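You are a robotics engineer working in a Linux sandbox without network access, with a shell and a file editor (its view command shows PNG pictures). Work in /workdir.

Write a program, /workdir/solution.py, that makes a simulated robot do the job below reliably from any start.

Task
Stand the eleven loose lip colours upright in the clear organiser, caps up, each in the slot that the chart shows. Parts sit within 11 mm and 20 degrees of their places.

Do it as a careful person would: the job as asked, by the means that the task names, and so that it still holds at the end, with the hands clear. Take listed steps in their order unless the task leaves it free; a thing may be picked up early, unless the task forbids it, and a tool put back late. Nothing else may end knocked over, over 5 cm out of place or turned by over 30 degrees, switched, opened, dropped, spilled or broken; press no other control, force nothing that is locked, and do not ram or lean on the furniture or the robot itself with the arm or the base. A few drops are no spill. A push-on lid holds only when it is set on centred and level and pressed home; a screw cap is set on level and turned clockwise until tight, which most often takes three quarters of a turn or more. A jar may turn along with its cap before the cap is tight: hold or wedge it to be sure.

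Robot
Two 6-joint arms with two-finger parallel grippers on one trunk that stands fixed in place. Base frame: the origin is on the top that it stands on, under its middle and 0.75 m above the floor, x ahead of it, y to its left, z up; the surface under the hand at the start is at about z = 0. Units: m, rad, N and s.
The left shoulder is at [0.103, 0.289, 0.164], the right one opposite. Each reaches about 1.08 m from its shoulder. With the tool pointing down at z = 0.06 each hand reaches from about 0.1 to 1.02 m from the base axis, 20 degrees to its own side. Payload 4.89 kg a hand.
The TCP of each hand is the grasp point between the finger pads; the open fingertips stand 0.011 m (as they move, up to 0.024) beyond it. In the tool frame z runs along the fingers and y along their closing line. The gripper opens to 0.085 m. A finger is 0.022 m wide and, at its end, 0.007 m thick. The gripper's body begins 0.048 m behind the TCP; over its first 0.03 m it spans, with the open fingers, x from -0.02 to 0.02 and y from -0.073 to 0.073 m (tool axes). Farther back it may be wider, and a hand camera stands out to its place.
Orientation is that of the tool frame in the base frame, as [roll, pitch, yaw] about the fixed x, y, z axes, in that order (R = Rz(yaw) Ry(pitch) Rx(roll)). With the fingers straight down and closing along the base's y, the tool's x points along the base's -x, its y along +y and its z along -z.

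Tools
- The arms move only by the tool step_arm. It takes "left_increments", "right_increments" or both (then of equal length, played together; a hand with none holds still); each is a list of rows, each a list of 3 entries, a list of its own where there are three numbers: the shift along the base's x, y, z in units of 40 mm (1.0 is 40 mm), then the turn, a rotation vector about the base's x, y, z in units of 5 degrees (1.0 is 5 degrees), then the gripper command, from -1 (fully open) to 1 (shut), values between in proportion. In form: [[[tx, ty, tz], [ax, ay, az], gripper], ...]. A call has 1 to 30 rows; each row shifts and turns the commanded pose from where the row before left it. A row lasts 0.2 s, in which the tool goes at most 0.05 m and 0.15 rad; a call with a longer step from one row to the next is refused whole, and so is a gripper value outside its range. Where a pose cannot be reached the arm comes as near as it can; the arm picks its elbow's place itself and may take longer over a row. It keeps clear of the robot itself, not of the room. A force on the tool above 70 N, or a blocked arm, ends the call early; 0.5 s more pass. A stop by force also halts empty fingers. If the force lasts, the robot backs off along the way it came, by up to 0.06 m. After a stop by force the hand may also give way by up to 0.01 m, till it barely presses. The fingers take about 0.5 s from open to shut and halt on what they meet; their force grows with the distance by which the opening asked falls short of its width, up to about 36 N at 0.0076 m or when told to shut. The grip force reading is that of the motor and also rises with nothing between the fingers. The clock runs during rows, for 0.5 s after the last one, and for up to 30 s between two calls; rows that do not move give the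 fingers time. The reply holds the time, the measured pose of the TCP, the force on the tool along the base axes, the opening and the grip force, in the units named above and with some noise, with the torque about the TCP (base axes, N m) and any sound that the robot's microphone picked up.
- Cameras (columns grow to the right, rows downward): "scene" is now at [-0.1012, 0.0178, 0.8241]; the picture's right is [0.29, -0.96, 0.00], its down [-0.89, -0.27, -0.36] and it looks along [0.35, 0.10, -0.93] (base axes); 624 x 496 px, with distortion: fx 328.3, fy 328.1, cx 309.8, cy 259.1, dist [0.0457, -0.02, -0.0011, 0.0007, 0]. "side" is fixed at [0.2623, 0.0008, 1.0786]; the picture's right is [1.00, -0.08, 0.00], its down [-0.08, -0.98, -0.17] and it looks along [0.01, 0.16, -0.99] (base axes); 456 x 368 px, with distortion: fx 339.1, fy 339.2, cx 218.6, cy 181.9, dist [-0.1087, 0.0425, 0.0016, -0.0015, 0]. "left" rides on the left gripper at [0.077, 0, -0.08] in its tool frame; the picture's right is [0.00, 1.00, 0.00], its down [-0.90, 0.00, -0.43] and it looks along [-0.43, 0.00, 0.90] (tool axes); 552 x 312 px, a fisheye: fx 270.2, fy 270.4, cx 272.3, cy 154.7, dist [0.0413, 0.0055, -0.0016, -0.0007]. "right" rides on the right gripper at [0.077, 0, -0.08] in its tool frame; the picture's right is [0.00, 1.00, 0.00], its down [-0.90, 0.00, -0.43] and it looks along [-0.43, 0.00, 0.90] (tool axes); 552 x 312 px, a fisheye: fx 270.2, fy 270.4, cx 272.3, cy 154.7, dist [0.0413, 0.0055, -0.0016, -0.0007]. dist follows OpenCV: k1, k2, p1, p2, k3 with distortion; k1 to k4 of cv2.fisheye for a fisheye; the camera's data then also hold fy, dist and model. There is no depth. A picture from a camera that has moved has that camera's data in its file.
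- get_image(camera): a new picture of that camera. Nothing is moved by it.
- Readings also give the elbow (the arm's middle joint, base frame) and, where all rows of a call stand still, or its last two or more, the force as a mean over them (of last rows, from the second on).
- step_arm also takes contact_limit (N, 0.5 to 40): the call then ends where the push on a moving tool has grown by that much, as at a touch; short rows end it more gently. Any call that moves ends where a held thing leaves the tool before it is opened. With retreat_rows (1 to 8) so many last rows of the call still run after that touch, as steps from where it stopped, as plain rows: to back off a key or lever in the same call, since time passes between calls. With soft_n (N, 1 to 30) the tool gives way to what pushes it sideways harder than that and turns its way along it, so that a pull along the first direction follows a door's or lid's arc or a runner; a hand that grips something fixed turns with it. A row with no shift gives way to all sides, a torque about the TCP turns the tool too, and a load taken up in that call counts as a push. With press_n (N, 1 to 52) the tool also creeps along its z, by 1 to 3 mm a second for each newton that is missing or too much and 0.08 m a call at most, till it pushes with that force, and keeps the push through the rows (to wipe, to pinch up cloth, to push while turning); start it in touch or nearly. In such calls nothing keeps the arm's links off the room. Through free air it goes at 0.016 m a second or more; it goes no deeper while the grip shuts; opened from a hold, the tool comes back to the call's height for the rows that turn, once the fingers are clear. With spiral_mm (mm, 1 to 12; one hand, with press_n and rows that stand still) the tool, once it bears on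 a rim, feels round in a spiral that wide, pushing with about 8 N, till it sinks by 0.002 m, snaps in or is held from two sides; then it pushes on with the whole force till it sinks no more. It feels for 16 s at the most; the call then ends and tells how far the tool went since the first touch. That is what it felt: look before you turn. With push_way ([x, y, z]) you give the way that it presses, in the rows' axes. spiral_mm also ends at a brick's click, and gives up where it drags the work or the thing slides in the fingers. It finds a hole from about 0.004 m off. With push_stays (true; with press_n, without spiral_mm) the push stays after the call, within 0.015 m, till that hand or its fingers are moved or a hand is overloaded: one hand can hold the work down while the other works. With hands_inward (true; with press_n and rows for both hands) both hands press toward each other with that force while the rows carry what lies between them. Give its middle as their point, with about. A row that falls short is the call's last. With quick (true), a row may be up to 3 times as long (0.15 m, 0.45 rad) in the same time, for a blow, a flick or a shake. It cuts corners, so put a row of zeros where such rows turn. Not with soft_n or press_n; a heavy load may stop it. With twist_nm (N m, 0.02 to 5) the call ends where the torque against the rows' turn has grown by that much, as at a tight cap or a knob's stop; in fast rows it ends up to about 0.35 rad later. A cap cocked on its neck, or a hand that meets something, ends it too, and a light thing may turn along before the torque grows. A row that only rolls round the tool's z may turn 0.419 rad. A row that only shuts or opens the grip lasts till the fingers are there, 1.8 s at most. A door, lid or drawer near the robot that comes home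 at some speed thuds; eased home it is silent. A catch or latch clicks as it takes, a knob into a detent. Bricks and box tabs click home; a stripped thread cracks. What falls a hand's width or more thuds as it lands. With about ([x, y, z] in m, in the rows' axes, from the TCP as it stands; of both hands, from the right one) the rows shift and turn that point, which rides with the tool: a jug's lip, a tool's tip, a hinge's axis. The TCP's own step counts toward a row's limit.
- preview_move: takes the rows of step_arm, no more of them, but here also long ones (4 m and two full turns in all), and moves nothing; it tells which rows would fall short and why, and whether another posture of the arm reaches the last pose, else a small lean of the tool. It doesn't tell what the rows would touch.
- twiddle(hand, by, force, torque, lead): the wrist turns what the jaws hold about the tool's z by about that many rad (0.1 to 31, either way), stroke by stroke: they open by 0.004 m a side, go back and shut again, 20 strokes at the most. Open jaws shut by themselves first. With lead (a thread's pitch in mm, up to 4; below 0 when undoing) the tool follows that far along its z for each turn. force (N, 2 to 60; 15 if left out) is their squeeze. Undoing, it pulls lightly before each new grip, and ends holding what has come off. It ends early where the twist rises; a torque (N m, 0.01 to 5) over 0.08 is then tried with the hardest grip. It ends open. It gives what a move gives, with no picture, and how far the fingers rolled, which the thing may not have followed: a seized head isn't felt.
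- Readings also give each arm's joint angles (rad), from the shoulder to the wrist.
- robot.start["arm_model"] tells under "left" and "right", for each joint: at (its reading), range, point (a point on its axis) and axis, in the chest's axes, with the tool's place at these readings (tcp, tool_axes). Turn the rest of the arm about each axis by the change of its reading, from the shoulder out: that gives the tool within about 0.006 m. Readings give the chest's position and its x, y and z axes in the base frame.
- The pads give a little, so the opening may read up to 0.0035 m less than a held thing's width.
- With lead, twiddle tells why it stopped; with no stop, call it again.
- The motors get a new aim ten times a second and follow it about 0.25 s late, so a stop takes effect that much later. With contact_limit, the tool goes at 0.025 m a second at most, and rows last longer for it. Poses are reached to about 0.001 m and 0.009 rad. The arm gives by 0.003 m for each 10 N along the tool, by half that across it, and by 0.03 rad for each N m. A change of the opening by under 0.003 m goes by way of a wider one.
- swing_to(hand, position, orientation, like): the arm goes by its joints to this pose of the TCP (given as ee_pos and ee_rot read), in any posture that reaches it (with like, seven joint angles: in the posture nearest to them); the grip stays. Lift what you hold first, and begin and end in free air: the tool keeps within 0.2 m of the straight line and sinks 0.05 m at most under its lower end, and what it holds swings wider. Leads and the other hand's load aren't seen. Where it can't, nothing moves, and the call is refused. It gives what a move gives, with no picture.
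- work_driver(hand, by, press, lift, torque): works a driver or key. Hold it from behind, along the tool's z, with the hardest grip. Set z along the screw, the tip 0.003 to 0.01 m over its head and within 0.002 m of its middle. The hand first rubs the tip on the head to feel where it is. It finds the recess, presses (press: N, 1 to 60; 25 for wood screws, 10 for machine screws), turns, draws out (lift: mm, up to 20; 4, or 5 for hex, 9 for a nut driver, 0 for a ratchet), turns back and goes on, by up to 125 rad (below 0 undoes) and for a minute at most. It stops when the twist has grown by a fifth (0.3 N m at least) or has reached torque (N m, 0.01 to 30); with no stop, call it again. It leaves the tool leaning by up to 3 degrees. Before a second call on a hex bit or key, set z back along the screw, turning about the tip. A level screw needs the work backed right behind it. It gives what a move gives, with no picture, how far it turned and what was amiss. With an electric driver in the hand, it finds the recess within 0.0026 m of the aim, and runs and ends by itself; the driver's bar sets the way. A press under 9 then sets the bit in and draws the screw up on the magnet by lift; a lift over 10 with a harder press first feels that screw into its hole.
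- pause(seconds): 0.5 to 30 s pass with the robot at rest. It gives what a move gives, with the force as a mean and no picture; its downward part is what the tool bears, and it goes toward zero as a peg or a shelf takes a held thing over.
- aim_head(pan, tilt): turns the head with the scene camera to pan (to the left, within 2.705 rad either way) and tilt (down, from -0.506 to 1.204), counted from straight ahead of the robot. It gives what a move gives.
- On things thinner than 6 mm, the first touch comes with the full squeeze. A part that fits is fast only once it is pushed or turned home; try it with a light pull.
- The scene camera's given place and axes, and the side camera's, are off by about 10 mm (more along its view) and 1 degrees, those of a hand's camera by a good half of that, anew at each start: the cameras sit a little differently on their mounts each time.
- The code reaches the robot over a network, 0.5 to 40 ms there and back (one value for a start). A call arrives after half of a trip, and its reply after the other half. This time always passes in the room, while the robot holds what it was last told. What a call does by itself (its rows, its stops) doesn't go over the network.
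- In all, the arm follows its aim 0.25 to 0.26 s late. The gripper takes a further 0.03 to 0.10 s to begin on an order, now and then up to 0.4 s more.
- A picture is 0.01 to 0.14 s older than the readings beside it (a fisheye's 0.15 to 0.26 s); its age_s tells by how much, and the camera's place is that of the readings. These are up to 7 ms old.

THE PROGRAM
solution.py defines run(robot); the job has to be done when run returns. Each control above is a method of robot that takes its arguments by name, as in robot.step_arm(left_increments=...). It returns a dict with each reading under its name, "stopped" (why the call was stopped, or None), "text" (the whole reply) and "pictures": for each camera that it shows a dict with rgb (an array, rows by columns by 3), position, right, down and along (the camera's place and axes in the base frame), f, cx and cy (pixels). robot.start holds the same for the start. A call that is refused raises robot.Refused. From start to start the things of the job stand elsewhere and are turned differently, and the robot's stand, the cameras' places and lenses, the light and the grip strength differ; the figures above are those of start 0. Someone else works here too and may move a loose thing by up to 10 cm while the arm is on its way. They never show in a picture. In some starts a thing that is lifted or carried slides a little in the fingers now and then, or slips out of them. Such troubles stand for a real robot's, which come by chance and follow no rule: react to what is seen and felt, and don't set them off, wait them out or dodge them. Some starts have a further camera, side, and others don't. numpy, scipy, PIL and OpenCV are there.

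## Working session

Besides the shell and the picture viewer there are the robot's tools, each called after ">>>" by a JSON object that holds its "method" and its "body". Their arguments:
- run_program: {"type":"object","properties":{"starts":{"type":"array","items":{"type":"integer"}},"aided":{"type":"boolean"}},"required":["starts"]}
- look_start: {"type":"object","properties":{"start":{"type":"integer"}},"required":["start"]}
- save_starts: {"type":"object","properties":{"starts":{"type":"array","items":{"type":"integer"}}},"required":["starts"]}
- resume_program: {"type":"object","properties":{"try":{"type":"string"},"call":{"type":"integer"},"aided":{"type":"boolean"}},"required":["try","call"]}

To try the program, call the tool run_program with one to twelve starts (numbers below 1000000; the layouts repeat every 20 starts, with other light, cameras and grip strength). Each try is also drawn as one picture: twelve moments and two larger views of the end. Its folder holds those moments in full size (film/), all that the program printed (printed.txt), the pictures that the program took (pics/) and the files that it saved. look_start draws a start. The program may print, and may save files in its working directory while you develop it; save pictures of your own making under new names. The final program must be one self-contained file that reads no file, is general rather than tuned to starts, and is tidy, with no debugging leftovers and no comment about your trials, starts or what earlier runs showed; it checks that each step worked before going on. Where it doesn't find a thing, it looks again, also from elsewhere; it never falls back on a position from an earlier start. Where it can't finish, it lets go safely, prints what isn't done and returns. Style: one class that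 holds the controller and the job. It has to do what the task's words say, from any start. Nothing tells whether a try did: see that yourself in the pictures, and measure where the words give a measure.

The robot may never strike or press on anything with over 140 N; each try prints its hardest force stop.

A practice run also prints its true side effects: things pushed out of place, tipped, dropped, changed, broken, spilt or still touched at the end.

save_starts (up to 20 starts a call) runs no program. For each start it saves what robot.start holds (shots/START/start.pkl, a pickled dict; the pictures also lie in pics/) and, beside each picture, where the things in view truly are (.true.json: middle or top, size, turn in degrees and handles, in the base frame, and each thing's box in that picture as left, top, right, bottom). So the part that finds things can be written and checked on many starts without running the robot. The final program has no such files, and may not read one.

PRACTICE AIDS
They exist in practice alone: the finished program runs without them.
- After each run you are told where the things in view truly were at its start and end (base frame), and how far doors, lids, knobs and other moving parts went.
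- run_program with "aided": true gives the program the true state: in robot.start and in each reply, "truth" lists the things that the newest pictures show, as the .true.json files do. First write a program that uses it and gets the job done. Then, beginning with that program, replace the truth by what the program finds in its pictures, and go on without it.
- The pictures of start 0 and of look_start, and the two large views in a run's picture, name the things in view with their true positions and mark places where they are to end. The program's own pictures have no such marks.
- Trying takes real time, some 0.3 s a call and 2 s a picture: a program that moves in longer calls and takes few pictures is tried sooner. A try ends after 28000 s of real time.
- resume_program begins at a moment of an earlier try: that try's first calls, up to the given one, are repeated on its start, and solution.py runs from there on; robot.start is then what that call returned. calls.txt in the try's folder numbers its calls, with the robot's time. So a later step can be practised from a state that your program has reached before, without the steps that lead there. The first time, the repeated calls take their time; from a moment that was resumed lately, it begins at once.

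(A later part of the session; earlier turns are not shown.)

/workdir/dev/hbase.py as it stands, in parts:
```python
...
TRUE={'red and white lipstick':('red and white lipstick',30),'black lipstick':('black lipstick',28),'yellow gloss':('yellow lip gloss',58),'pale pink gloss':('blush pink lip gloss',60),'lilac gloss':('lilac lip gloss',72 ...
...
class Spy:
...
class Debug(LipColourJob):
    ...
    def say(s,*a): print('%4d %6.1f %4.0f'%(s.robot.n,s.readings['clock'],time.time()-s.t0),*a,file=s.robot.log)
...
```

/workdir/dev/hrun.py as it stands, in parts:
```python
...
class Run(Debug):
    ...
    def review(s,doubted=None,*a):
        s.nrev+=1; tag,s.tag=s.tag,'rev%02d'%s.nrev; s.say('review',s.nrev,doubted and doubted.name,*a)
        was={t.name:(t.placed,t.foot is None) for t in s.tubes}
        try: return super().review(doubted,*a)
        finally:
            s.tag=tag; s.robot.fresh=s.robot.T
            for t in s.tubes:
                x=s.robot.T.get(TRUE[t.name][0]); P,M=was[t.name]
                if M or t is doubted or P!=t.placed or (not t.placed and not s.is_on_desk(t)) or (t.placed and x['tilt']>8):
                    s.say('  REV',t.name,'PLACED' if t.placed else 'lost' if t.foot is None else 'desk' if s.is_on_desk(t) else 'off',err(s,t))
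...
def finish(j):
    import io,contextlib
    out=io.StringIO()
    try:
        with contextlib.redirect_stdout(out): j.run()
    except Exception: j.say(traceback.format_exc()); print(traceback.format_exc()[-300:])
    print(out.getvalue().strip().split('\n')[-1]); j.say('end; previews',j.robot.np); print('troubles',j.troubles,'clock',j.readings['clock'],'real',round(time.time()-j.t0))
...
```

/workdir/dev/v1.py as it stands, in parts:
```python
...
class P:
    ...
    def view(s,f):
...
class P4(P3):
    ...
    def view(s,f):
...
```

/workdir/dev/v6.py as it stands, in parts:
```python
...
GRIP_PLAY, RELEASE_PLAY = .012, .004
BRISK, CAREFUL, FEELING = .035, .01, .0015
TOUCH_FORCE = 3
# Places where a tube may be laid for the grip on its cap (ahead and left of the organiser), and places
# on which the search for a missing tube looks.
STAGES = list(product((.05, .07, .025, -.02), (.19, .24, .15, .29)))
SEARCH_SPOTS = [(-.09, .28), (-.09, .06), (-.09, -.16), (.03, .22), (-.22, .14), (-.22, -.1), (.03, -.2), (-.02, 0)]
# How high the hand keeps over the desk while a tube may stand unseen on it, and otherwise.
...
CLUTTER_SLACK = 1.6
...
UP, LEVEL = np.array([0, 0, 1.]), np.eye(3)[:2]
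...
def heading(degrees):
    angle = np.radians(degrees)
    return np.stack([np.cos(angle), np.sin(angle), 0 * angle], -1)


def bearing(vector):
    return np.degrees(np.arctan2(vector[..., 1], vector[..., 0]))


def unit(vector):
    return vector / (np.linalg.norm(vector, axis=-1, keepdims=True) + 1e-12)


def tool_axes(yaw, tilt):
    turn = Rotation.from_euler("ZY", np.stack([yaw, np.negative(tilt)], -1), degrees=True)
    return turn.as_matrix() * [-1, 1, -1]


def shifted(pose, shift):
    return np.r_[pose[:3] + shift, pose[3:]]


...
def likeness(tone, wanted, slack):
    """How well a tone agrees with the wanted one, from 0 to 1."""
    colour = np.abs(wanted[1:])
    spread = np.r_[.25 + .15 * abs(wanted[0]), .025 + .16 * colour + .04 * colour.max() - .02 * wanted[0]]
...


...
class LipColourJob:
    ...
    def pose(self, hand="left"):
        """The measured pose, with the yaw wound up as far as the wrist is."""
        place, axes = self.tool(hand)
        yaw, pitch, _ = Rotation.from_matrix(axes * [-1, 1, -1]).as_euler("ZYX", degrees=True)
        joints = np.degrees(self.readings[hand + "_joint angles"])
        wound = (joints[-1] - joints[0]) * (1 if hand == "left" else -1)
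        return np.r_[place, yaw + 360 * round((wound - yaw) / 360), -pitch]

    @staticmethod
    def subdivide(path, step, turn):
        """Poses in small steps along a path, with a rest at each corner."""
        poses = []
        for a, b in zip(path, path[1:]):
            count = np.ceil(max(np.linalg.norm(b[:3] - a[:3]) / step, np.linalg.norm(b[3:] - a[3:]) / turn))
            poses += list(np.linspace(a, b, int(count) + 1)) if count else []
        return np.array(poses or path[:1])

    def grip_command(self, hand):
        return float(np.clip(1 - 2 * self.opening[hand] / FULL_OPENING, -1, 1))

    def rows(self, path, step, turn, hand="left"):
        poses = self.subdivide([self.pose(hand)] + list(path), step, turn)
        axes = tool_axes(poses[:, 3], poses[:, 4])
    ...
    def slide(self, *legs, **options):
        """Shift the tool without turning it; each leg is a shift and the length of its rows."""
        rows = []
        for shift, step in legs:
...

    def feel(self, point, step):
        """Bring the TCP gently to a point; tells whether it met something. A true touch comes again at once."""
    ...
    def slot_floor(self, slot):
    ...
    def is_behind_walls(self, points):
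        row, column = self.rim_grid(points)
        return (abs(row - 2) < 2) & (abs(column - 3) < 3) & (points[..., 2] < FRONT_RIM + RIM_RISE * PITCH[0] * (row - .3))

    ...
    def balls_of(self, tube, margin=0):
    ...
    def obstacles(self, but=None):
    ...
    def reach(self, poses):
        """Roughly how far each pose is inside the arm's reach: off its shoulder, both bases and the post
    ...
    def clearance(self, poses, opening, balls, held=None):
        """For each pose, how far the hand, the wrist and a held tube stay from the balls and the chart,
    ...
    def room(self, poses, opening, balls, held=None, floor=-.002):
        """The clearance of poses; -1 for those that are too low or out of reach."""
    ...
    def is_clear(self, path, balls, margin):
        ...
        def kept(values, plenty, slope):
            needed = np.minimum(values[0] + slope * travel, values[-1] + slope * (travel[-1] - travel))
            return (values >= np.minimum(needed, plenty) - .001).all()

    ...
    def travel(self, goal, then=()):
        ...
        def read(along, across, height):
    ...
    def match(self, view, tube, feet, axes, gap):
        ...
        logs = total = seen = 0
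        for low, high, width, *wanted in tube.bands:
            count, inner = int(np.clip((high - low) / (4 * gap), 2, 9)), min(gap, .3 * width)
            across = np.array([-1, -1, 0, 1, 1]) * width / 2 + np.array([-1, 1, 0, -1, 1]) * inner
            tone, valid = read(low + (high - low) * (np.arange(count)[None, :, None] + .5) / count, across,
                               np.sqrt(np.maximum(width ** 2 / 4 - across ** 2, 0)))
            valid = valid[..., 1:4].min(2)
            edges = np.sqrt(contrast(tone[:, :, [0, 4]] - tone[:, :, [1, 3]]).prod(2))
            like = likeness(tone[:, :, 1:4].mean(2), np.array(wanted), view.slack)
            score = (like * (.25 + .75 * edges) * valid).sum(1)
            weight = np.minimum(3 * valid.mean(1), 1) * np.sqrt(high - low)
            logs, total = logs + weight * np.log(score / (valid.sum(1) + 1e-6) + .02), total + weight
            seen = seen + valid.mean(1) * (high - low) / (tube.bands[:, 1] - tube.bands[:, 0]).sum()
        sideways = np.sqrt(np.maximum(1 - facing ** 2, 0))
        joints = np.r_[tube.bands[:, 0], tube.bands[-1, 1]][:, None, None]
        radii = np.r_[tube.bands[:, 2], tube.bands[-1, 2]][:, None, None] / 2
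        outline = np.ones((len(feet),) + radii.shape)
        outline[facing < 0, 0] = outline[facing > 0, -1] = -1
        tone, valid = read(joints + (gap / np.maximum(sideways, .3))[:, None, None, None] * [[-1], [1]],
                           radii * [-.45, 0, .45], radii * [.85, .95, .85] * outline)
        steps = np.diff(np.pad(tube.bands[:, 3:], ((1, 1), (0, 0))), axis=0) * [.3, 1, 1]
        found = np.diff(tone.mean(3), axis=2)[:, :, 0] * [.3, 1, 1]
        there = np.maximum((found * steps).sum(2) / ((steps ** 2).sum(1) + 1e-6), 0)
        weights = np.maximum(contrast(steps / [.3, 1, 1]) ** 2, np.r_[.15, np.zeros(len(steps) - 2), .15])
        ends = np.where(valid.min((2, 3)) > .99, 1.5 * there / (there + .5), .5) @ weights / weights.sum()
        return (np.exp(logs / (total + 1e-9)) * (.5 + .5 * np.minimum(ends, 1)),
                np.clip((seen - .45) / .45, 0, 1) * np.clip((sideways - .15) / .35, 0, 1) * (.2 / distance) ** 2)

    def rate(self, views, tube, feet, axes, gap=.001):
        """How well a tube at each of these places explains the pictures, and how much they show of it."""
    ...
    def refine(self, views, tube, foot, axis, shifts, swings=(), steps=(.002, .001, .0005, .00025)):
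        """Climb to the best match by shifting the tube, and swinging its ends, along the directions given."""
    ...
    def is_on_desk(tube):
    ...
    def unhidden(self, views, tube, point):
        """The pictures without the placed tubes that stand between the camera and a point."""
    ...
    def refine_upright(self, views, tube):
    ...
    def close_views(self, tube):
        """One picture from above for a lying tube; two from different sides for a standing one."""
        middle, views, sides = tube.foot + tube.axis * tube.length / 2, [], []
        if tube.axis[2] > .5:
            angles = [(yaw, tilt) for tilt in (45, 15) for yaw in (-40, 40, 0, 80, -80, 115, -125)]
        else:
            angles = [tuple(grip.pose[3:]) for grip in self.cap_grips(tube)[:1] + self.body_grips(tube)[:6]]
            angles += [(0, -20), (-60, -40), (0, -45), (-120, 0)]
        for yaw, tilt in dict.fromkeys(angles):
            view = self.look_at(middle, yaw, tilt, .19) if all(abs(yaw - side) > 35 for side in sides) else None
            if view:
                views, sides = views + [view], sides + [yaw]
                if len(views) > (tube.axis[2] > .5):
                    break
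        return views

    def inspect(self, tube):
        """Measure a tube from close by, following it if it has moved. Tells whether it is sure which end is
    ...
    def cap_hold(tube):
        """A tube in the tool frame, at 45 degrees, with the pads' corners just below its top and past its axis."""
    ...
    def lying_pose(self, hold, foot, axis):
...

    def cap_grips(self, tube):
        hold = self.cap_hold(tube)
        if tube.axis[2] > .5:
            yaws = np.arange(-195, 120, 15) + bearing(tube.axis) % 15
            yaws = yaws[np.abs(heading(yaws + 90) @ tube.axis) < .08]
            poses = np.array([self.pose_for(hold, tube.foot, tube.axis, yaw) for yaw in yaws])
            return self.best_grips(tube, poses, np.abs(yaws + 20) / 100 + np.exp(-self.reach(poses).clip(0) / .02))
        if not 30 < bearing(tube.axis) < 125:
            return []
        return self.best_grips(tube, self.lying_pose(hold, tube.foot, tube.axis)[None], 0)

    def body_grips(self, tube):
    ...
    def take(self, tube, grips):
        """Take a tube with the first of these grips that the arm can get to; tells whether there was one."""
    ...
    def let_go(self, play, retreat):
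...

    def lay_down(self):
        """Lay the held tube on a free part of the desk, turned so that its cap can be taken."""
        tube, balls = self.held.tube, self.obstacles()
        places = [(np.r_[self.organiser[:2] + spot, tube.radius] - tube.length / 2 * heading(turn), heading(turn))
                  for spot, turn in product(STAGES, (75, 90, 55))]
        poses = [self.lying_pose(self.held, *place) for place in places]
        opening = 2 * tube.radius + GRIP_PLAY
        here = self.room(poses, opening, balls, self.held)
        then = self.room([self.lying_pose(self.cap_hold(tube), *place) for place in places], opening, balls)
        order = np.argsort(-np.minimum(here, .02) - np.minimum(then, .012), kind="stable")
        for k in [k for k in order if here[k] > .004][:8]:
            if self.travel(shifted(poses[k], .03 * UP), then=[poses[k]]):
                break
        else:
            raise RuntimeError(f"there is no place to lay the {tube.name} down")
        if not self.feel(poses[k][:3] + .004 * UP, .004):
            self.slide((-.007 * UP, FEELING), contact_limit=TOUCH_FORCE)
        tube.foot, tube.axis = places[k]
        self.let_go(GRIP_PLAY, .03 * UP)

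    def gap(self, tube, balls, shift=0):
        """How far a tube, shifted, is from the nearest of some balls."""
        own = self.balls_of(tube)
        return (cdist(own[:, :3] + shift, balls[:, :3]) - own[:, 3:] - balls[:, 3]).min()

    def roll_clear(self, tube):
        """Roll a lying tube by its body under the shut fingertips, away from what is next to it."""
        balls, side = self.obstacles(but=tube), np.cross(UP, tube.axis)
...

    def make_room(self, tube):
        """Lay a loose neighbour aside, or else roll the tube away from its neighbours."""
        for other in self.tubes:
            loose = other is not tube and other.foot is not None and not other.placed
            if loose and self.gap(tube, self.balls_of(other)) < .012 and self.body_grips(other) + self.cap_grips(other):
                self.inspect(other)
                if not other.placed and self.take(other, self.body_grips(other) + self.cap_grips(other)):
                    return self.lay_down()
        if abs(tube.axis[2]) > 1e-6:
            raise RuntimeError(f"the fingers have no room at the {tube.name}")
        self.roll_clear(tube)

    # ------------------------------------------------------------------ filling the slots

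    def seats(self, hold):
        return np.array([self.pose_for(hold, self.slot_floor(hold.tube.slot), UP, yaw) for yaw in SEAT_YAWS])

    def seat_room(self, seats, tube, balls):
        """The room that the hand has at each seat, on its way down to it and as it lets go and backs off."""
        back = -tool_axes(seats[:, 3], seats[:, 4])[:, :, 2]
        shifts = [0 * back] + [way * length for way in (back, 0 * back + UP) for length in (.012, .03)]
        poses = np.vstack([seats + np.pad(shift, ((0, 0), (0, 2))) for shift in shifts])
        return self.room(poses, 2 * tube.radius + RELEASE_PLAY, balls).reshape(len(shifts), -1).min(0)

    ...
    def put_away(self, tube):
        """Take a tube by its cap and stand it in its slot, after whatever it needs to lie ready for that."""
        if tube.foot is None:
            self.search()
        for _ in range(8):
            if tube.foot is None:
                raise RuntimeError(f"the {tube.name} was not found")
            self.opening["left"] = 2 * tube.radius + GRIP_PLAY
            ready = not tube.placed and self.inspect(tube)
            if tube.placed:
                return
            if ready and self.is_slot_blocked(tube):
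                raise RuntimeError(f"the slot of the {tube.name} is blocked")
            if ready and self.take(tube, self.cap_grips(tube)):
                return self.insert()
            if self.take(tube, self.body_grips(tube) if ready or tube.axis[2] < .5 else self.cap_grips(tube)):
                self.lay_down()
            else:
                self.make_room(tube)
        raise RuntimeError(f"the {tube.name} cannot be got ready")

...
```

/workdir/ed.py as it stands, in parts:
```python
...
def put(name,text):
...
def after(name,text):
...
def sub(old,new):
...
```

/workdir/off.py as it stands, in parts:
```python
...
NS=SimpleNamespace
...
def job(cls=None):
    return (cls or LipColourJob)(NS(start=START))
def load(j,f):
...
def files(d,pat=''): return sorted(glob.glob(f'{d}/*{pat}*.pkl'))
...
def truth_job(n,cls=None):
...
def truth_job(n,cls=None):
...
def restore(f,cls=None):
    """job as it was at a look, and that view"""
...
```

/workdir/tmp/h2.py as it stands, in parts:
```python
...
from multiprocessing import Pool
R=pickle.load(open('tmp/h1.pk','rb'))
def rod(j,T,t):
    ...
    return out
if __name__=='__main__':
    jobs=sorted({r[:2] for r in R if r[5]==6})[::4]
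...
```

```bash
cd /workdir; cat > tmp/h3.py <<'E'
import sys
from off import *
import off
from multiprocessing import Pool
R=pickle.load(open('tmp/h1.pk','rb'))
def variant(v):
    s=src
    if 'B' in v: s=s.replace("like = likeness(tone[:, :, 1:4].mean(2), np.array(wanted), view.slack)","up = np.clip(axes[:, 2], 0, 1)[:, None, None]\n            like = likeness((tone[:, :, 1:4].mean(2) + up * [.17, 0, 0]) * (1 + up * [0, .3, .2]), np.array(wanted), view.slack)")
    if 'C' in v: s=s.replace("np.clip((seen - .45) / .45, 0, 1)","np.clip((seen - .2) / .7, 0, 1)")
    if 'E' in v: s=s.replace("(.25 + .75 * edges)","(.05 + 1.1 * edges)")
    if 'W' in v: s=s.replace("PITCH[0] * (row - .3))","PITCH[0] * (row - .3) - .012)")
    g={}; exec(s,g); return g['LipColourJob']
def views_of(run,k,cls):
    fs=files('runs/'+run,'rev%02d'%k); j,v=restore(fs[0],cls); vs=[load(j,f) for f in fs]
    for v in vs: v.slack=CLUTTER_SLACK
    T={}
    for v in vs: T.update(v.T)
    return j,vs,T
def test(j,views,tube):
    floor=j.slot_floor(tube.slot); views=j.unhidden(views,tube,floor)
    upright=j.refine_upright(views,tube)
    axes=np.vstack([unit(UP+slope*heading(np.arange(0,360,20))) for slope in (.25,.4,.58)])
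    feet=floor+.012*(UP-axes)
    best=j.rate(views,tube,feet,axes,.002)[0].argmax()
    le=j.refine(views,tube,feet[best],axes[best],LEVEL,LEVEL,steps=(.002,.001))
    return upright.score,upright.shown,le.score,le.shown,np.degrees(np.arccos(le.axis[2])),np.linalg.norm((le.foot+.012*le.axis-floor)[:2])*1e3
def one(a):
    var,run,k,names=a; j,vs,T=views_of(run,k,variant(var))
    return [(run,k,n,T[TRUE[j.by[n].name][0]]['tilt'])+test(j,vs,j.by[n]) for n in names]
if __name__=='__main__':
    cnt={}; C={}
    for i,r in enumerate(R):
        if r[5]<6 or r[3]>45: continue
        if r[3]>9:
            c=cnt[r[0],r[2]]=cnt.get((r[0],r[2]),0)+1
            if c>4: continue
        elif r[1]%4: continue
        C.setdefault(r[:2],[]).append(r[2])
    for var in sys.argv[1:]:
        S=sum(Pool(2).map(one,[(var,*k,n) for k,n in C.items()]),[]); pickle.dump(S,open(f'tmp/h3_{var}.pk','wb'))
        print('==',var,len(S))
        L={}
        for s in S:
            if s[3]>15: L.setdefault((s[0][4:],s[2],round(s[3]/4)*4),[]).append('%.2f/%.2f(%.1f)@%d'%(s[4],s[6],s[7],s[8]))
        for k,x in L.items(): print('  ',*k,*x)
        U=[s for s in S if s[3]<6]; print('   upright scores pct',np.round(np.percentile([s[4] for s in U],[1,5,25,50]),2))
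        print('   false',[(s[2],'%.2f/%.2f(%.1f)@%d,%d'%(s[4],s[6],s[7],s[8],s[9])) for s in sorted([s for s in U if s[8]>17 and s[6]>s[4]],key=lambda s:-s[6]/s[4])[:8]])
E
time python tmp/h3.py A B BC BCE BCEW
```

```text
== A 301
   start13 pale 20 0.42/0.44(3.0)@23
   start13 rose 24 0.43/0.44(1.4)@28
   start13 cherry 28 0.31/0.55(3.7)@24
   start14 yellow 16 0.21/0.37(3.6)@21
   start14 coral 32 0.21/0.24(0.4)@9
   start19 rose 24 0.19/0.27(1.6)@17 0.19/0.26(1.9)@18 0.19/0.26(1.9)@21 0.18/0.26(1.6)@21
   start21 mauve 16 0.43/0.53(2.2)@16 0.44/0.55(2.3)@13 0.39/0.46(2.1)@16
   start21 mauve 20 0.36/0.44(2.1)@23
   start32 pale 16 0.46/0.48(2.0)@15 0.47/0.49(2.9)@14 0.45/0.46(2.7)@17 0.46/0.48(2.2)@14
   start33 rose 28 0.32/0.37(0.8)@24 0.34/0.36(1.1)@25 0.25/0.32(0.8)@14 0.28/0.33(0.8)@16
   upright scores pct [0.21 0.26 0.38 0.44]
   false [('mauve', '0.18/0.25(1.5)@28,6'), ('rose', '0.23/0.27(2.0)@22,2'), ('rose', '0.34/0.37(0.7)@20,3'), ('rose', '0.26/0.28(1.4)@29,7')]
== B 301
   start13 pale 20 0.44/0.41(3.0)@23
   start13 rose 24 0.35/0.41(1.5)@29
   start13 cherry 28 0.20/0.47(3.9)@25
   start14 yellow 16 0.27/0.46(3.7)@20
   start14 coral 32 0.27/0.32(0.3)@13
   start19 rose 24 0.19/0.30(1.6)@20 0.22/0.30(1.9)@23 0.23/0.30(2.0)@22 0.22/0.30(2.3)@16
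   start21 mauve 16 0.43/0.50(2.4)@18 0.32/0.53(2.7)@14 0.37/0.43(2.3)@21
   start21 mauve 20 0.30/0.41(2.0)@21
   start32 pale 16 0.48/0.51(2.2)@16 0.48/0.51(3.4)@18 0.47/0.50(2.7)@16 0.49/0.50(2.2)@10
   start33 rose 28 0.41/0.47(0.9)@28 0.41/0.43(1.3)@17 0.32/0.40(0.5)@14 0.34/0.38(1.6)@10
   upright scores pct [0.24 0.3  0.4  0.47]
   false [('rose', '0.28/0.30(2.0)@22,0'), ('nude', '0.52/0.56(0.4)@22,2'), ('grey', '0.36/0.37(1.5)@19,12')]
== BC 301
   start13 pale 20 0.44/0.41(3.6)@22
   start13 rose 24 0.31/0.42(2.0)@30
   start13 cherry 28 0.19/0.46(4.2)@25
   start14 yellow 16 0.27/0.46(3.9)@20
   start14 coral 32 0.28/0.39(0.3)@18
   start19 rose 24 0.22/0.28(1.9)@16 0.23/0.30(2.3)@22 0.23/0.30(2.4)@22 0.23/0.29(2.8)@17
   start21 mauve 16 0.44/0.50(2.9)@18 0.31/0.53(3.4)@14 0.37/0.44(2.9)@21
   start21 mauve 20 0.29/0.43(2.6)@23
   start32 pale 16 0.48/0.50(2.6)@15 0.48/0.51(3.8)@18 0.46/0.50(3.0)@16 0.48/0.51(2.4)@12
   start33 rose 28 0.34/0.46(1.5)@28 0.34/0.43(1.6)@17 0.28/0.38(1.1)@14 0.34/0.38(2.1)@10
   upright scores pct [0.24 0.3  0.4  0.47]
   false [('grey', '0.29/0.35(0.3)@21,2'), ('coral', '0.27/0.29(0.8)@18,8'), ('coral', '0.31/0.32(0.3)@19,16'), ('rose', '0.30/0.30(1.6)@29,13')]
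== BCE 301
   start13 pale 20 0.44/0.42(3.6)@22
   start13 rose 24 0.33/0.45(2.0)@30
   start13 cherry 28 0.19/0.50(4.2)@25
   start14 yellow 16 0.28/0.50(3.9)@20
   start14 coral 32 0.29/0.42(0.3)@18
   start19 rose 24 0.23/0.29(1.9)@16 0.24/0.31(2.3)@22 0.24/0.31(2.4)@22 0.24/0.30(2.8)@17
   start21 mauve 16 0.46/0.53(2.9)@18 0.48/0.55(3.4)@14 0.30/0.46(2.9)@21
   start21 mauve 20 0.29/0.45(2.6)@21
   start32 pale 16 0.48/0.49(2.2)@7 0.48/0.51(3.8)@18 0.46/0.49(2.9)@15 0.48/0.50(3.0)@15
   start33 rose 28 0.37/0.53(1.2)@22 0.36/0.46(1.6)@17 0.29/0.40(1.1)@14 0.36/0.39(2.1)@10
   upright scores pct [0.25 0.32 0.41 0.49]
   false [('grey', '0.30/0.36(0.3)@21,2')]
== BCEW 301
   start13 pale 20 0.42/0.37(4.1)@18
   start13 rose 24 0.33/0.44(2.3)@23
   start13 cherry 28 0.17/0.44(4.4)@22
   start14 yellow 16 0.21/0.44(4.3)@21
   start14 coral 32 0.28/0.44(0.3)@18
   start19 rose 24 0.21/0.27(2.3)@16 0.22/0.29(2.7)@22 0.22/0.29(2.9)@18 0.22/0.29(2.9)@18
   start21 mauve 16 0.44/0.50(3.4)@14 0.45/0.53(4.0)@11 0.37/0.45(3.4)@16
   start21 mauve 20 0.30/0.42(3.0)@17
   start32 pale 16 0.47/0.49(2.7)@5 0.48/0.50(4.1)@15 0.47/0.48(3.1)@11 0.48/0.49(3.3)@12
   start33 rose 28 0.37/0.53(1.7)@22 0.36/0.47(2.2)@23 0.30/0.41(1.2)@15 0.35/0.38(2.5)@9
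   upright scores pct [0.24 0.31 0.38 0.46]
   false [('coral', '0.41/0.42(0.8)@17,6')]
real	6m44.808s
user	12m35.567s
sys	0m23.279s
```

```bash
cd /workdir; cat ed.py; cat > tmp/e1.py <<'E'
from ed import *
sub('''            return (values >= np.minimum(needed, plenty) - .001).all()''','''            return (values >= np.minimum(needed - .0015, plenty - .001)).all()''')
put('lay_down','''    def lay_down(self):
        """Lay the held tube on a free part of the desk other than where it lay, turned so that its cap can be
        taken even if it comes to rest a little askew."""
        tube, balls = self.held.tube, self.obstacles()
        stages = [(np.r_[self.organiser[:2] + spot, tube.radius], turn) for spot, turn in product(STAGES, (75, 90, 55))]
        opening = 2 * tube.radius + GRIP_PLAY

        def poses(hold, askew=0):
            return [self.lying_pose(hold, middle - tube.length / 2 * heading(turn + askew), heading(turn + askew))
                    for middle, turn in stages]

        lying = poses(self.held)
        here = self.room(lying, opening, balls, self.held)
        then = np.min([self.room(poses(self.cap_hold(tube), askew), opening, balls) for askew in (-7, 0, 7)], 0)
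        again = [np.linalg.norm(tube.foot + tube.length / 2 * tube.axis - middle) < .012 for middle, _ in stages]
        order = np.argsort(.02 * np.array(again) - np.minimum(here, .02) - np.minimum(then, .01), kind="stable")
        for k in [k for k in order if here[k] > .004][:8]:
            if self.travel(shifted(lying[k], .03 * UP), then=[lying[k]]):
                break
        else:
            raise RuntimeError(f"there is no place to lay the {tube.name} down")
        if not self.feel(lying[k][:3] + .004 * UP, .004):
            self.slide((-.007 * UP, FEELING), contact_limit=TOUCH_FORCE)
        middle, turn = stages[k]
        tube.foot, tube.axis = middle - tube.length / 2 * heading(turn), heading(turn)
        self.let_go(GRIP_PLAY, .03 * UP)
''')
after('body_grips','''    def any_grips(self, tube):
        """The grips that will do to take a tube from where it is and lay it down."""
        caps = self.cap_grips(tube)[:4] if tube.axis[2] > .5 else []
        return caps if tube.placed else caps + self.body_grips(tube)
''')
put('make_room','''    def make_room(self, tube):
        """Lay aside the neighbour that is most in the way, or else roll the tube away from its neighbours.
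        A neighbour is taken out of its slot only for a tube that is stranded."""
        stranded = not self.is_on_desk(tube)
        near = [other for other in self.tubes
                if other is not tube and other.foot is not None and (not other.placed or stranded and tube.failures < 3)
                and self.gap(tube, self.balls_of(other)) < (.02 if stranded else .012) and self.any_grips(other)]

        def hindrance(other):
            foot, other.foot = other.foot, None
            grips, other.foot = self.any_grips(tube), foot
            return min(len(grips), 4), not other.placed, -self.gap(tube, self.balls_of(other))

        if near:
            other = max(near, key=hindrance)
            if not other.placed:
                self.inspect(other)
            if self.take(other, self.any_grips(other)):
                return self.lay_down()
        if abs(tube.axis[2]) > 1e-6:
            raise RuntimeError(f"the fingers have no room at the {tube.name}")
        self.roll_clear(tube)
''')
sub('''self.body_grips(tube) if ready or tube.axis[2] < .5 else self.cap_grips(tube)):''','''self.body_grips(tube) if ready else self.any_grips(tube)):''')
E
python tmp/e1.py; diff dev/v6.py dev/main.py | head -120
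```

```text
"""tiny editing helper: replace methods of dev/main.py by name"""
import re
P='/workdir/dev/main.py'
def span(s,name):
    m=re.search(r'^(    @\w+\n)?    def %s\('%name,s,re.M); assert m,name
    e=re.compile(r'^(    @|    def |    # -----|def )',re.M).search(s,m.end()); return m.start(),e.start()
def put(name,text):
    s=open(P).read(); a,b=span(s,name); t=text.strip('\n')
    open(P,'w').write(s[:a]+(t+'\n\n'+('\n' if s[b:].startswith('def ') else '') if t else '')+s[b:])
def after(name,text):
    s=open(P).read(); a,b=span(s,name); open(P,'w').write(s[:b]+text.strip('\n')+'\n\n'+s[b:])
def sub(old,new):
    s=open(P).read(); assert s.count(old)==1,(s.count(old),old); open(P,'w').write(s.replace(old,new))
405c405
<             return (values >= np.minimum(needed, plenty) - .001).all()
---
>             return (values >= np.minimum(needed - .0015, plenty - .001)).all()
1136a1137,1141
>     def any_grips(self, tube):
>         """The grips that will do to take a tube from where it is and lay it down."""
>         caps = self.cap_grips(tube)[:4] if tube.axis[2] > .5 else []
>         return caps if tube.placed else caps + self.body_grips(tube)
> 
1173c1178,1179
<         """Lay the held tube on a free part of the desk, turned so that its cap can be taken."""
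---
>         """Lay the held tube on a free part of the desk other than where it lay, turned so that its cap can be
>         taken even if it comes to rest a little askew."""
1175,1177c1181
<         places = [(np.r_[self.organiser[:2] + spot, tube.radius] - tube.length / 2 * heading(turn), heading(turn))
<                   for spot, turn in product(STAGES, (75, 90, 55))]
<         poses = [self.lying_pose(self.held, *place) for place in places]
---
>         stages = [(np.r_[self.organiser[:2] + spot, tube.radius], turn) for spot, turn in product(STAGES, (75, 90, 55))]
1179,1181c1183,1192
<         here = self.room(poses, opening, balls, self.held)
<         then = self.room([self.lying_pose(self.cap_hold(tube), *place) for place in places], opening, balls)
<         order = np.argsort(-np.minimum(here, .02) - np.minimum(then, .012), kind="stable")
---
> 
>         def poses(hold, askew=0):
>             return [self.lying_pose(hold, middle - tube.length / 2 * heading(turn + askew), heading(turn + askew))
>                     for middle, turn in stages]
> 
>         lying = poses(self.held)
>         here = self.room(lying, opening, balls, self.held)
>         then = np.min([self.room(poses(self.cap_hold(tube), askew), opening, balls) for askew in (-7, 0, 7)], 0)
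>         again = [np.linalg.norm(tube.foot + tube.length / 2 * tube.axis - middle) < .012 for middle, _ in stages]
>         order = np.argsort(.02 * np.array(again) - np.minimum(here, .02) - np.minimum(then, .01), kind="stable")
1183c1194
<             if self.travel(shifted(poses[k], .03 * UP), then=[poses[k]]):
---
>             if self.travel(shifted(lying[k], .03 * UP), then=[lying[k]]):
1187c1198
<         if not self.feel(poses[k][:3] + .004 * UP, .004):
---
>         if not self.feel(lying[k][:3] + .004 * UP, .004):
1189c1200,1201
<         tube.foot, tube.axis = places[k]
---
>         middle, turn = stages[k]
>         tube.foot, tube.axis = middle - tube.length / 2 * heading(turn), heading(turn)
1219,1222c1231,1245
<         """Lay a loose neighbour aside, or else roll the tube away from its neighbours."""
<         for other in self.tubes:
<             loose = other is not tube and other.foot is not None and not other.placed
<             if loose and self.gap(tube, self.balls_of(other)) < .012 and self.body_grips(other) + self.cap_grips(other):
---
>         """Lay aside the neighbour that is most in the way, or else roll the tube away from its neighbours.
>         A neighbour is taken out of its slot only for a tube that is stranded."""
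>         stranded = not self.is_on_desk(tube)
>         near = [other for other in self.tubes
>                 if other is not tube and other.foot is not None and (not other.placed or stranded and tube.failures < 3)
>                 and self.gap(tube, self.balls_of(other)) < (.02 if stranded else .012) and self.any_grips(other)]
> 
>         def hindrance(other):
>             foot, other.foot = other.foot, None
>             grips, other.foot = self.any_grips(tube), foot
>             return min(len(grips), 4), not other.placed, -self.gap(tube, self.balls_of(other))
> 
>         if near:
>             other = max(near, key=hindrance)
>             if not other.placed:
1224,1225c1247,1248
<                 if not other.placed and self.take(other, self.body_grips(other) + self.cap_grips(other)):
<                     return self.lay_down()
---
>             if self.take(other, self.any_grips(other)):
>                 return self.lay_down()
1410c1433
<             if self.take(tube, self.body_grips(tube) if ready or tube.axis[2] < .5 else self.cap_grips(tube)):
---
>             if self.take(tube, self.body_grips(tube) if ready else self.any_grips(tube)):
```

```bash
cd /workdir; cat > tmp/g5.py <<'E'
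from off import *
from collections import Counter
old={}; exec(open('dev/v6.py').read(),old)
C=Counter()
class Stop(Exception): pass
for n in range(20):
    res=[]
    for cls in (old['LipColourJob'],LipColourJob):
        j=truth_job(n,cls); r=[]
        for t in j.tubes[2:]:
            g=j.body_grips(t)
            if not g: r.append(None); continue
            p=g[0].pose; ax=tool_axes(p[3],p[4])
            j.held=NS(tube=t,foot=(t.foot-p[:3])@ax*[1,0,1],axis=unit(t.axis@ax*[1,0,1]))
            def travel(goal,then=()):
                q=then[0]; a=tool_axes(q[3],q[4]); ax=a@j.held.axis; m=q[:3]+a@j.held.foot+ax*t.length/2
                raise Stop((tuple(np.round(m[:2]-j.organiser[:2],3).tolist()),round(bearing(ax))))
            j.travel=travel
            try: j.lay_down()
            except Stop as e: r.append(e.args[0])
            except RuntimeError: r.append('none')
            j.held=None
        res.append(r)
    C.update(zip(*res))
for k,v in C.most_common(): print(v,k)
E
python tmp/g5.py
```

```text
41 (((0.025, 0.15), 75), ((0.025, 0.15), 75))
27 (((0.025, 0.19), 75), ((0.025, 0.19), 75))
13 (((0.025, 0.15), 90), ((0.025, 0.15), 90))
8 (((0.05, 0.29), 90), ((0.05, 0.29), 90))
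7 (((0.025, 0.29), 90), ((-0.02, 0.29), 75))
5 (((0.05, 0.29), 90), ((-0.02, 0.29), 75))
5 (((-0.02, 0.15), 90), ((-0.02, 0.29), 75))
5 (((-0.02, 0.19), 90), ((-0.02, 0.19), 90))
4 (((0.05, 0.19), 75), ((0.05, 0.19), 75))
4 (((-0.02, 0.29), 75), ((-0.02, 0.29), 75))
4 (((0.025, 0.15), 75), ((-0.02, 0.19), 75))
4 (((0.025, 0.29), 75), ((0.025, 0.19), 75))
3 (((0.025, 0.29), 75), ((0.05, 0.29), 75))
3 (((-0.02, 0.24), 75), ((0.025, 0.19), 90))
3 (((0.05, 0.15), 90), ((0.025, 0.15), 90))
3 (((0.025, 0.19), 75), ((0.025, 0.15), 90))
2 (((0.05, 0.19), 75), ((0.025, 0.19), 75))
2 (((0.025, 0.19), 75), ((0.025, 0.15), 75))
2 (((0.025, 0.15), 90), ((0.05, 0.15), 90))
2 (((0.025, 0.29), 90), ((0.025, 0.29), 90))
2 (((0.025, 0.15), 75), ((0.025, 0.19), 75))
2 (((-0.02, 0.19), 90), ((0.025, 0.24), 90))
2 (((0.025, 0.15), 75), ((0.025, 0.15), 90))
1 (((0.05, 0.24), 90), ((0.05, 0.24), 90))
1 ('none', 'none')
1 (((0.05, 0.29), 75), ((0.025, 0.15), 75))
1 (((0.05, 0.19), 90), ((0.05, 0.19), 90))
1 (((0.05, 0.29), 75), ((0.05, 0.29), 75))
1 (((0.05, 0.15), 75), ((0.05, 0.15), 75))
1 (((0.05, 0.19), 55), ((0.05, 0.19), 55))
1 (((0.025, 0.29), 75), ((0.025, 0.29), 75))
1 (((0.05, 0.24), 90), ((0.025, 0.15), 75))
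1 (((0.05, 0.15), 90), ((0.05, 0.15), 90))
1 (((0.05, 0.19), 75), ((-0.02, 0.15), 55))
1 (((0.025, 0.15), 90), ((0.025, 0.15), 75))
1 (((0.025, 0.15), 75), ((0.05, 0.29), 90))
1 (((0.025, 0.19), 90), ((0.025, 0.19), 75))
1 (((-0.02, 0.15), 75), ((-0.02, 0.15), 75))
1 (((0.025, 0.19), 90), ((0.025, 0.19), 90))
1 (((-0.02, 0.19), 90), ((-0.02, 0.15), 90))
1 (((-0.02, 0.15), 90), ((-0.02, 0.19), 75))
1 (((0.05, 0.15), 90), ((0.025, 0.15), 75))
1 (None, None)
1 (((-0.02, 0.29), 55), ((-0.02, 0.19), 90))
1 (((0.025, 0.24), 90), ((0.025, 0.24), 90))
1 (((0.025, 0.29), 90), ((0.025, 0.29), 75))
1 (((0.025, 0.15), 75), ((0.025, 0.19), 90))
1 (((-0.02, 0.15), 90), ((-0.02, 0.15), 90))
1 (((-0.02, 0.24), 75), ((-0.02, 0.24), 75))
1 (((-0.02, 0.24), 75), ((0.025, 0.15), 90))
```

```bash
cd /workdir; sed -i "s/except RuntimeError: r.append('none')/except RuntimeError: r.append('none'); print(n,t.name,np.round(p,3),np.round(t.foot,3),np.round(t.axis,2),j.organiser)/; s/^for k,v in C.*//" tmp/g5.py; python tmp/g5.py
```

```text
1 yellow gloss [ 1.92e-01  2.85e-01  2.70e-02  8.00e+00 -4.00e+01] [0.202 0.286 0.011] [-0.99 -0.14 -0.  ] [ 0.2863 -0.0653  0.5     0.    ]
1 yellow gloss [ 1.92e-01  2.85e-01  2.70e-02  8.00e+00 -4.00e+01] [0.202 0.286 0.011] [-0.99 -0.14 -0.  ] [ 0.2863 -0.0653  0.5     0.    ]
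```

```bash
cd /workdir; cat > tmp/e2.py <<'E'
from ed import *
sub('''        if not 30 < bearing(tube.axis) < 125:
''','''        if not self.points_left(tube.axis):
''')
sub('''    def cap_grips(self, tube):
''','''    @staticmethod
    def points_left(axis):
        """Whether a lying tube points so that the arm can stand it up by its cap."""
        return 30 < bearing(axis) < 125

    def cap_grips(self, tube):
''')
put('lay_down','''    def lay_down(self):
        """Lay the held tube on a free part of the desk other than where it lay; if possible so that its cap
        can be taken, even if it comes to rest a little askew."""
        tube, balls = self.held.tube, self.obstacles()
        middles, turns = zip(*[(np.r_[self.organiser[:2] + spot, tube.radius], turn)
                               for spot, turn in product(STAGES, STAGE_TURNS)])
        axes, opening = heading(turns), 2 * tube.radius + GRIP_PLAY

        def poses(hold, askew=0):
            return [self.lying_pose(hold, middle - tube.length / 2 * axis, axis)
                    for middle, axis in zip(middles, heading(np.add(turns, askew)))]

        lying = poses(self.held)
        here = self.room(lying, opening, balls, self.held)
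        then = np.min([self.room(poses(self.cap_hold(tube), askew), opening, balls) for askew in (-7, 0, 7)], 0)
        then = np.where([self.points_left(axis) for axis in axes], then, -2)
        again = np.linalg.norm(middles - tube.foot - tube.length / 2 * tube.axis, axis=1) < .012
        order = np.argsort(.02 * again - np.minimum(here, .02) - np.minimum(then, .01), kind="stable")
        for k in [k for k in order if here[k] > .004][:8]:
            if self.travel(shifted(lying[k], .03 * UP), then=[lying[k]]):
                break
        else:
            raise RuntimeError(f"there is no place to lay the {tube.name} down")
        if not self.feel(lying[k][:3] + .004 * UP, .004):
            self.slide((-.007 * UP, FEELING), contact_limit=TOUCH_FORCE)
        tube.foot, tube.axis = middles[k] - tube.length / 2 * axes[k], axes[k]
        self.let_go(GRIP_PLAY, .03 * UP)
''')
sub('''# Places where a tube may be laid for the grip on its cap (ahead and left of the organiser), and places
# on which the search for a missing tube looks.
STAGES = list(product((.05, .07, .025, -.02), (.19, .24, .15, .29)))
''','''# Places where a tube may be laid for the grip on its cap (ahead and left of the organiser) and the ways
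# that it may point there, and places on which the search for a missing tube looks.
STAGES = list(product((.05, .07, .025, -.02), (.19, .24, .15, .29)))
STAGE_TURNS = (75, 90, 55, 165, -15)
''')
E
python tmp/e2.py; cat >> tmp/g5.py <<'E'
for k,v in C.most_common():
    if k[1] in (None,'none') or not 30<k[1][1]<125 or v>6: print(v,k)
E
time python tmp/g5.py
```

```text
Still running in the background as job /tmp/bash_jobs.1000/b823d240ef7f (pid 7937).
```

```bash
cd /workdir; J=/tmp/bash_jobs.1000/b823d240ef7f; ls $J; cat $J/rc 2>/dev/null; tail -20 $J/stdout; tail -5 $J/stderr; ps aux | grep 'python' | grep -v grep | cut -c1-160 | head; grep -n 'STAGE_TURNS\|points_left' dev/main.py
```

```text
pid
rc
stderr
stdout
waiter
0
1 yellow gloss [ 1.92e-01  2.85e-01  2.70e-02  8.00e+00 -4.00e+01] [0.202 0.286 0.011] [-0.99 -0.14 -0.  ] [ 0.2863 -0.0653  0.5     0.    ]
1 yellow gloss [ 1.92e-01  2.85e-01  2.70e-02  8.00e+00 -4.00e+01] [0.202 0.286 0.011] [-0.99 -0.14 -0.  ] [ 0.2863 -0.0653  0.5     0.    ]
41 (((0.025, 0.15), 75), ((0.025, 0.15), 75))
27 (((0.025, 0.19), 75), ((0.025, 0.19), 75))
13 (((0.025, 0.15), 90), ((0.025, 0.15), 90))
8 (((0.05, 0.29), 90), ((0.05, 0.29), 90))
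7 (((0.025, 0.29), 90), ((-0.02, 0.29), 75))
1 ('none', 'none')
1 (None, None)

real	10m16.369s
user	9m55.938s
sys	0m10.632s
91:STAGE_TURNS = (75, 90, 55, 165, -15)
1121:    def points_left(axis):
1132:        if not self.points_left(tube.axis):
1188:                               for spot, turn in product(STAGES, STAGE_TURNS)])
1198:        then = np.where([self.points_left(axis) for axis in axes], then, -2)
```

```bash
cd /workdir; cat > tmp/g6.py <<'E'
from off import *
j=truth_job(1); t=j.tubes[2]; g=j.body_grips(t)
print([np.round(x.pose,3).tolist() for x in g[:6]],len(g))
p=g[0].pose; ax=tool_axes(p[3],p[4])
j.held=NS(tube=t,foot=(t.foot-p[:3])@ax*[1,0,1],axis=unit(t.axis@ax*[1,0,1])); b=j.obstacles()
t0=time.time()
for spot in STAGES[::3]:
    P=np.array([j.lying_pose(j.held,np.r_[j.organiser[:2]+spot,t.radius]-t.length/2*heading(a),heading(a)) for a in STAGE_TURNS])
    g,h=j.clearance(P,2*t.radius+.012,b,j.held)
    print(spot,P[:,3].round(),'reach',j.reach(P).round(3),'gap',g.round(3),'h',h.round(4))
print(time.time()-t0)
for o in j.tubes: print(o.name,np.round(o.foot,3),np.round(o.axis,2))
E
python tmp/g6.py
```

```text
[[0.192, 0.285, 0.027, 8.0, -40.0], [0.202, 0.286, 0.027, 8.0, -40.0], [0.21, 0.287, 0.027, 8.0, -40.0], [0.174, 0.282, 0.025, 8.0, -54.0]] 4
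(0.05, 0.19) [-105.  -90. -125.  -15. -195.] reach [ 0.15   0.15   0.148  0.15  -0.014] gap [-0.005 -0.037 -0.001 -0.111 -0.023] h [0. 0. 0. 0. 0.]
(0.05, 0.29) [-105.  -90. -125.  -15. -195.] reach [ 0.15   0.15   0.109  0.15  -0.104] gap [-0.026 -0.028 -0.026 -0.111  0.003] h [0. 0. 0. 0. 0.]
(0.07, 0.15) [-105.  -90. -125.  -15. -195.] reach [0.15 0.15 0.15 0.15 0.03] gap [-0.035 -0.045 -0.03  -0.13  -0.024] h [0. 0. 0. 0. 0.]
(0.025, 0.24) [-105.  -90. -125.  -15.  165.] reach [ 0.15  0.15  0.14  0.15 -0.07] gap [-0.014 -0.012 -0.021 -0.087 -0.015] h [0. 0. 0. 0. 0.]
(-0.02, 0.19) [-105.  -90. -125.  -15. -195.] reach [ 0.141  0.15   0.096  0.15  -0.031] gap [-0.01  -0.01  -0.015 -0.045 -0.015] h [0. 0. 0. 0. 0.]
(-0.02, 0.29) [-105.  -90. -125.  -15.  165.] reach [ 0.129  0.15   0.084  0.15  -0.13 ] gap [-0.022 -0.028 -0.01  -0.045  0.005] h [0. 0. 0. 0. 0.]
0.1837003231048584
red and white lipstick [0.296 0.16  0.   ] [0. 0. 1.]
black lipstick [0.169 0.028 0.   ] [0. 0. 1.]
yellow gloss [0.202 0.286 0.011] [-0.99 -0.14 -0.  ]
pale pink gloss [ 0.262 -0.115  0.009] [-1.    0.03 -0.  ]
lilac gloss [ 0.261 -0.205  0.008] [-1.    0.09 -0.  ]
grey gloss [0.287 0.083 0.008] [-1.    0.03 -0.  ]
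rose gloss [0.22  0.213 0.007] [-0.96  0.28 -0.  ]
mauve gloss [0.255 0.127 0.008] [-1.   -0.09 -0.  ]
coral gloss [ 0.239 -0.153  0.007] [-1.   -0.02 -0.  ]
nude gloss [ 0.264 -0.071  0.007] [-1. -0. -0.]
cherry gloss [ 0.228 -0.03   0.008] [-1.    0.07 -0.  ]
```

```bash
cd /workdir; ls dev; cat mk.sh; grep -l 'state_' dev/*.py; ls runs/023_start33/state_* runs/023_start19/state_* | sed 's/.*state_//' | sort -n | tr '\n' ' '; echo; sed -n '180,188p' runs/023_start33/calls.txt | cut -c1-150; wc -l runs/023_start33/calls.txt; tail -2 runs/023_start33/log.txt | cut -c1-100
```

```text
hbase.py
hdata.py
hdrop.py
hreach.py
hrun.py
hx.py
main.py
v1.py
v2.py
v3.py
v4.py
v5.py
v6.py
#!/bin/bash
cd /workdir; cat dev/main.py > solution.py; for h in "$@"; do cat dev/$h.py >> solution.py; done; python -m py_compile solution.py
dev/hrun.py
36.pk 36.pk 64.pk 67.pk 92.pk 95.pk 99.pk 134.pk 149.pk 183.pk 223.pk 254.pk 300.pk 339.pk 343.pk 343.pk 347.pk 382.pk 386.pk 413.pk 429.pk 460.pk 462.pk 486.pk 513.pk 547.pk 559.pk 577.pk 610.pk 624.pk 628.pk 652.pk 656.pk 659.pk 680.pk 683.pk 684.pk 687.pk 691.pk 704.pk 762.pk 828.pk 859.pk 863.pk 887.pk 911.pk 947.pk 951.pk 975.pk 
180 268.1 s preview_move
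181 270.1 s step_arm
182 271.1 s pause
183 271.1 s get_image
184 285.0 s preview_move
185 287.9 s step_arm
186 288.9 s pause
187 289.0 s get_image
188 290.5 s preview_move
747 runs/023_start33/calls.txt

 747 1130.3 2125 end; previews 142
```

```bash
cd /workdir; sed -i "s/(not t.placed and not s.is_on_desk(t))/(not t.placed and t.foot is not None and not s.is_on_desk(t))/; s/(t.placed and x\['tilt'\]>8)/(t.placed and x and x['tilt']>8)/" dev/hrun.py
cat > dev/hres.py <<'E'
RESUME={}
exec(open('/workdir/tmp/resume.py').read())
class Resumed(Run):
    MOST=12
    def __init__(s,robot):
        r=robot.pause(seconds=.5); f=min(RESUME,key=lambda f:abs(RESUME[f]-r['clock']))
        s.__dict__.update(pickle.load(open('/workdir/runs/'+f,'rb'))); s.robot=Spy(robot); s.readings=dict(r); s.t0=time.time(); s.troubles=0
        for t in s.tubes: t.failures=0
        s.say('resumed',f)
    def clear_the_view(s): pass
    def take_stock(s,back): pass
def run(robot): finish(Resumed(robot))
E
grep '^624 \|^623 ' runs/023_start33/calls.txt; grep '^683 \|^682 ' runs/023_start19/calls.txt; ls runs/023_start33/state_624.pk runs/023_start19/state_683.pk
python - <<'E'
import re
out={}
for r,c in (('023_start33',624),('023_start19',683)):
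    l=[x for x in open(f'/workdir/runs/{r}/calls.txt') if x.startswith(f'{c} ')][0]
    out[f'{r}/state_{c}.pk']=float(l.split()[1])
open('/workdir/tmp/resume.py','w').write('RESUME=%r\n'%out); print(out)
E
./mk.sh hbase hrun hres
```

```text
623 969.1 s pause
624 969.2 s get_image
682 1050.6 s pause
683 1050.7 s get_image
runs/023_start19/state_683.pk
runs/023_start33/state_624.pk
{'023_start33/state_624.pk': 969.2, '023_start19/state_683.pk': 1050.7}
```

>>> {"method": "resume_program", "body": {"try": "023_start33", "call": 624, "aided": true}}

```text
start 33: the program ran to its end; ended at 1587 s after 414 calls; force stops 0; side effects: none; picture: runs/024_start33/film.png
truly, at the start (base frame, m): slim nude lip gloss middle [0.245, -0.166, 0.007], turned -90.0 degrees; coral lip gloss middle [0.248, -0.249, 0.007], turned -93.0 degrees; spare mauve lip gloss middle [0.231, 0.041, 0.008], turned -80.0 degrees; rose lip gloss middle [0.252, 0.103, 0.007], turned -100.0 degrees; grey lip gloss middle [0.245, -0.024, 0.008], turned -104.0 degrees; lilac lip gloss middle [0.231, -0.31, 0.008], turned -93.0 degrees; black lipstick middle [0.311, -0.05, 0.014], turned -167.0 degrees; blush pink lip gloss middle [0.23, -0.207, 0.009], turned -98.0 degrees; yellow lip gloss middle [0.237, 0.161, 0.011], turned -91.0 degrees; spare cherry lip gloss middle [0.239, -0.114, 0.008], turned -111.0 degrees; red and white lipstick middle [0.399, 0.129, 0.015], turned -137.0 degrees; lilac highlighter pen cap middle [0.57, 0.215, 0.123], turned -58.0 degrees; white and lime pen button middle [0.614, 0.263, 0.166], slid to -0.0 (shut 0.0, open 0.005); grey-capped pen cap middle [0.557, 0.226, 0.119], turned -59.0 degrees; green-capped pen cap middle [0.552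, 0.242, 0.123], turned -59.0 degrees; gold pen cap middle [0.618, 0.246, 0.148], turned -59.0 degrees
truly, at the end (base frame, m): slim nude lip gloss middle [0.374, -0.099, 0.05], turned 74.0 degrees; coral lip gloss middle [0.374, -0.127, 0.042], turned 60.0 degrees; spare mauve lip gloss middle [0.375, -0.154, 0.045], turned 56.0 degrees; rose lip gloss middle [0.374, -0.178, 0.043], turned 73.0 degrees; grey lip gloss middle [0.372, -0.203, 0.03], turned 125.0 degrees; lilac lip gloss middle [0.373, -0.232, 0.044], turned -95.0 degrees; black lipstick middle [0.347, -0.1, 0.017], turned 124.0 degrees; blush pink lip gloss middle [0.349, -0.126, 0.033], turned 114.0 degrees; yellow lip gloss middle [0.361, 0.014, 0.011], turned 167.0 degrees; spare cherry lip gloss middle [0.348, -0.205, 0.04], turned -21.0 degrees; red and white lipstick middle [0.348, -0.228, 0.018], turned -158.0 degrees; slim nude lip gloss wand middle [0.374, -0.099, 0.079], turned 74.0 degrees; beige square lip gloss wand middle [0.426, -0.1, 0.103], turned -91.0 degrees; plum lip gloss wand middle [0.426, -0.122, 0.103], turned -90.0 degrees; square dusty pink lip gloss wand middle [0.4, -0.1, 0.079], turned -91.0 degrees; dark teal lip gloss wand middle [0.426, -0.147, 0.103], turned -91.0 degrees
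truly, parts that move: white and lime pen button slides from 0 (shut) to 5 (open) mm: -0 at the start, -0 to -0 on the way, -0 at the end
Not standing in their slots: yellow gloss
troubles 5 clock 1587.3 real 940
```

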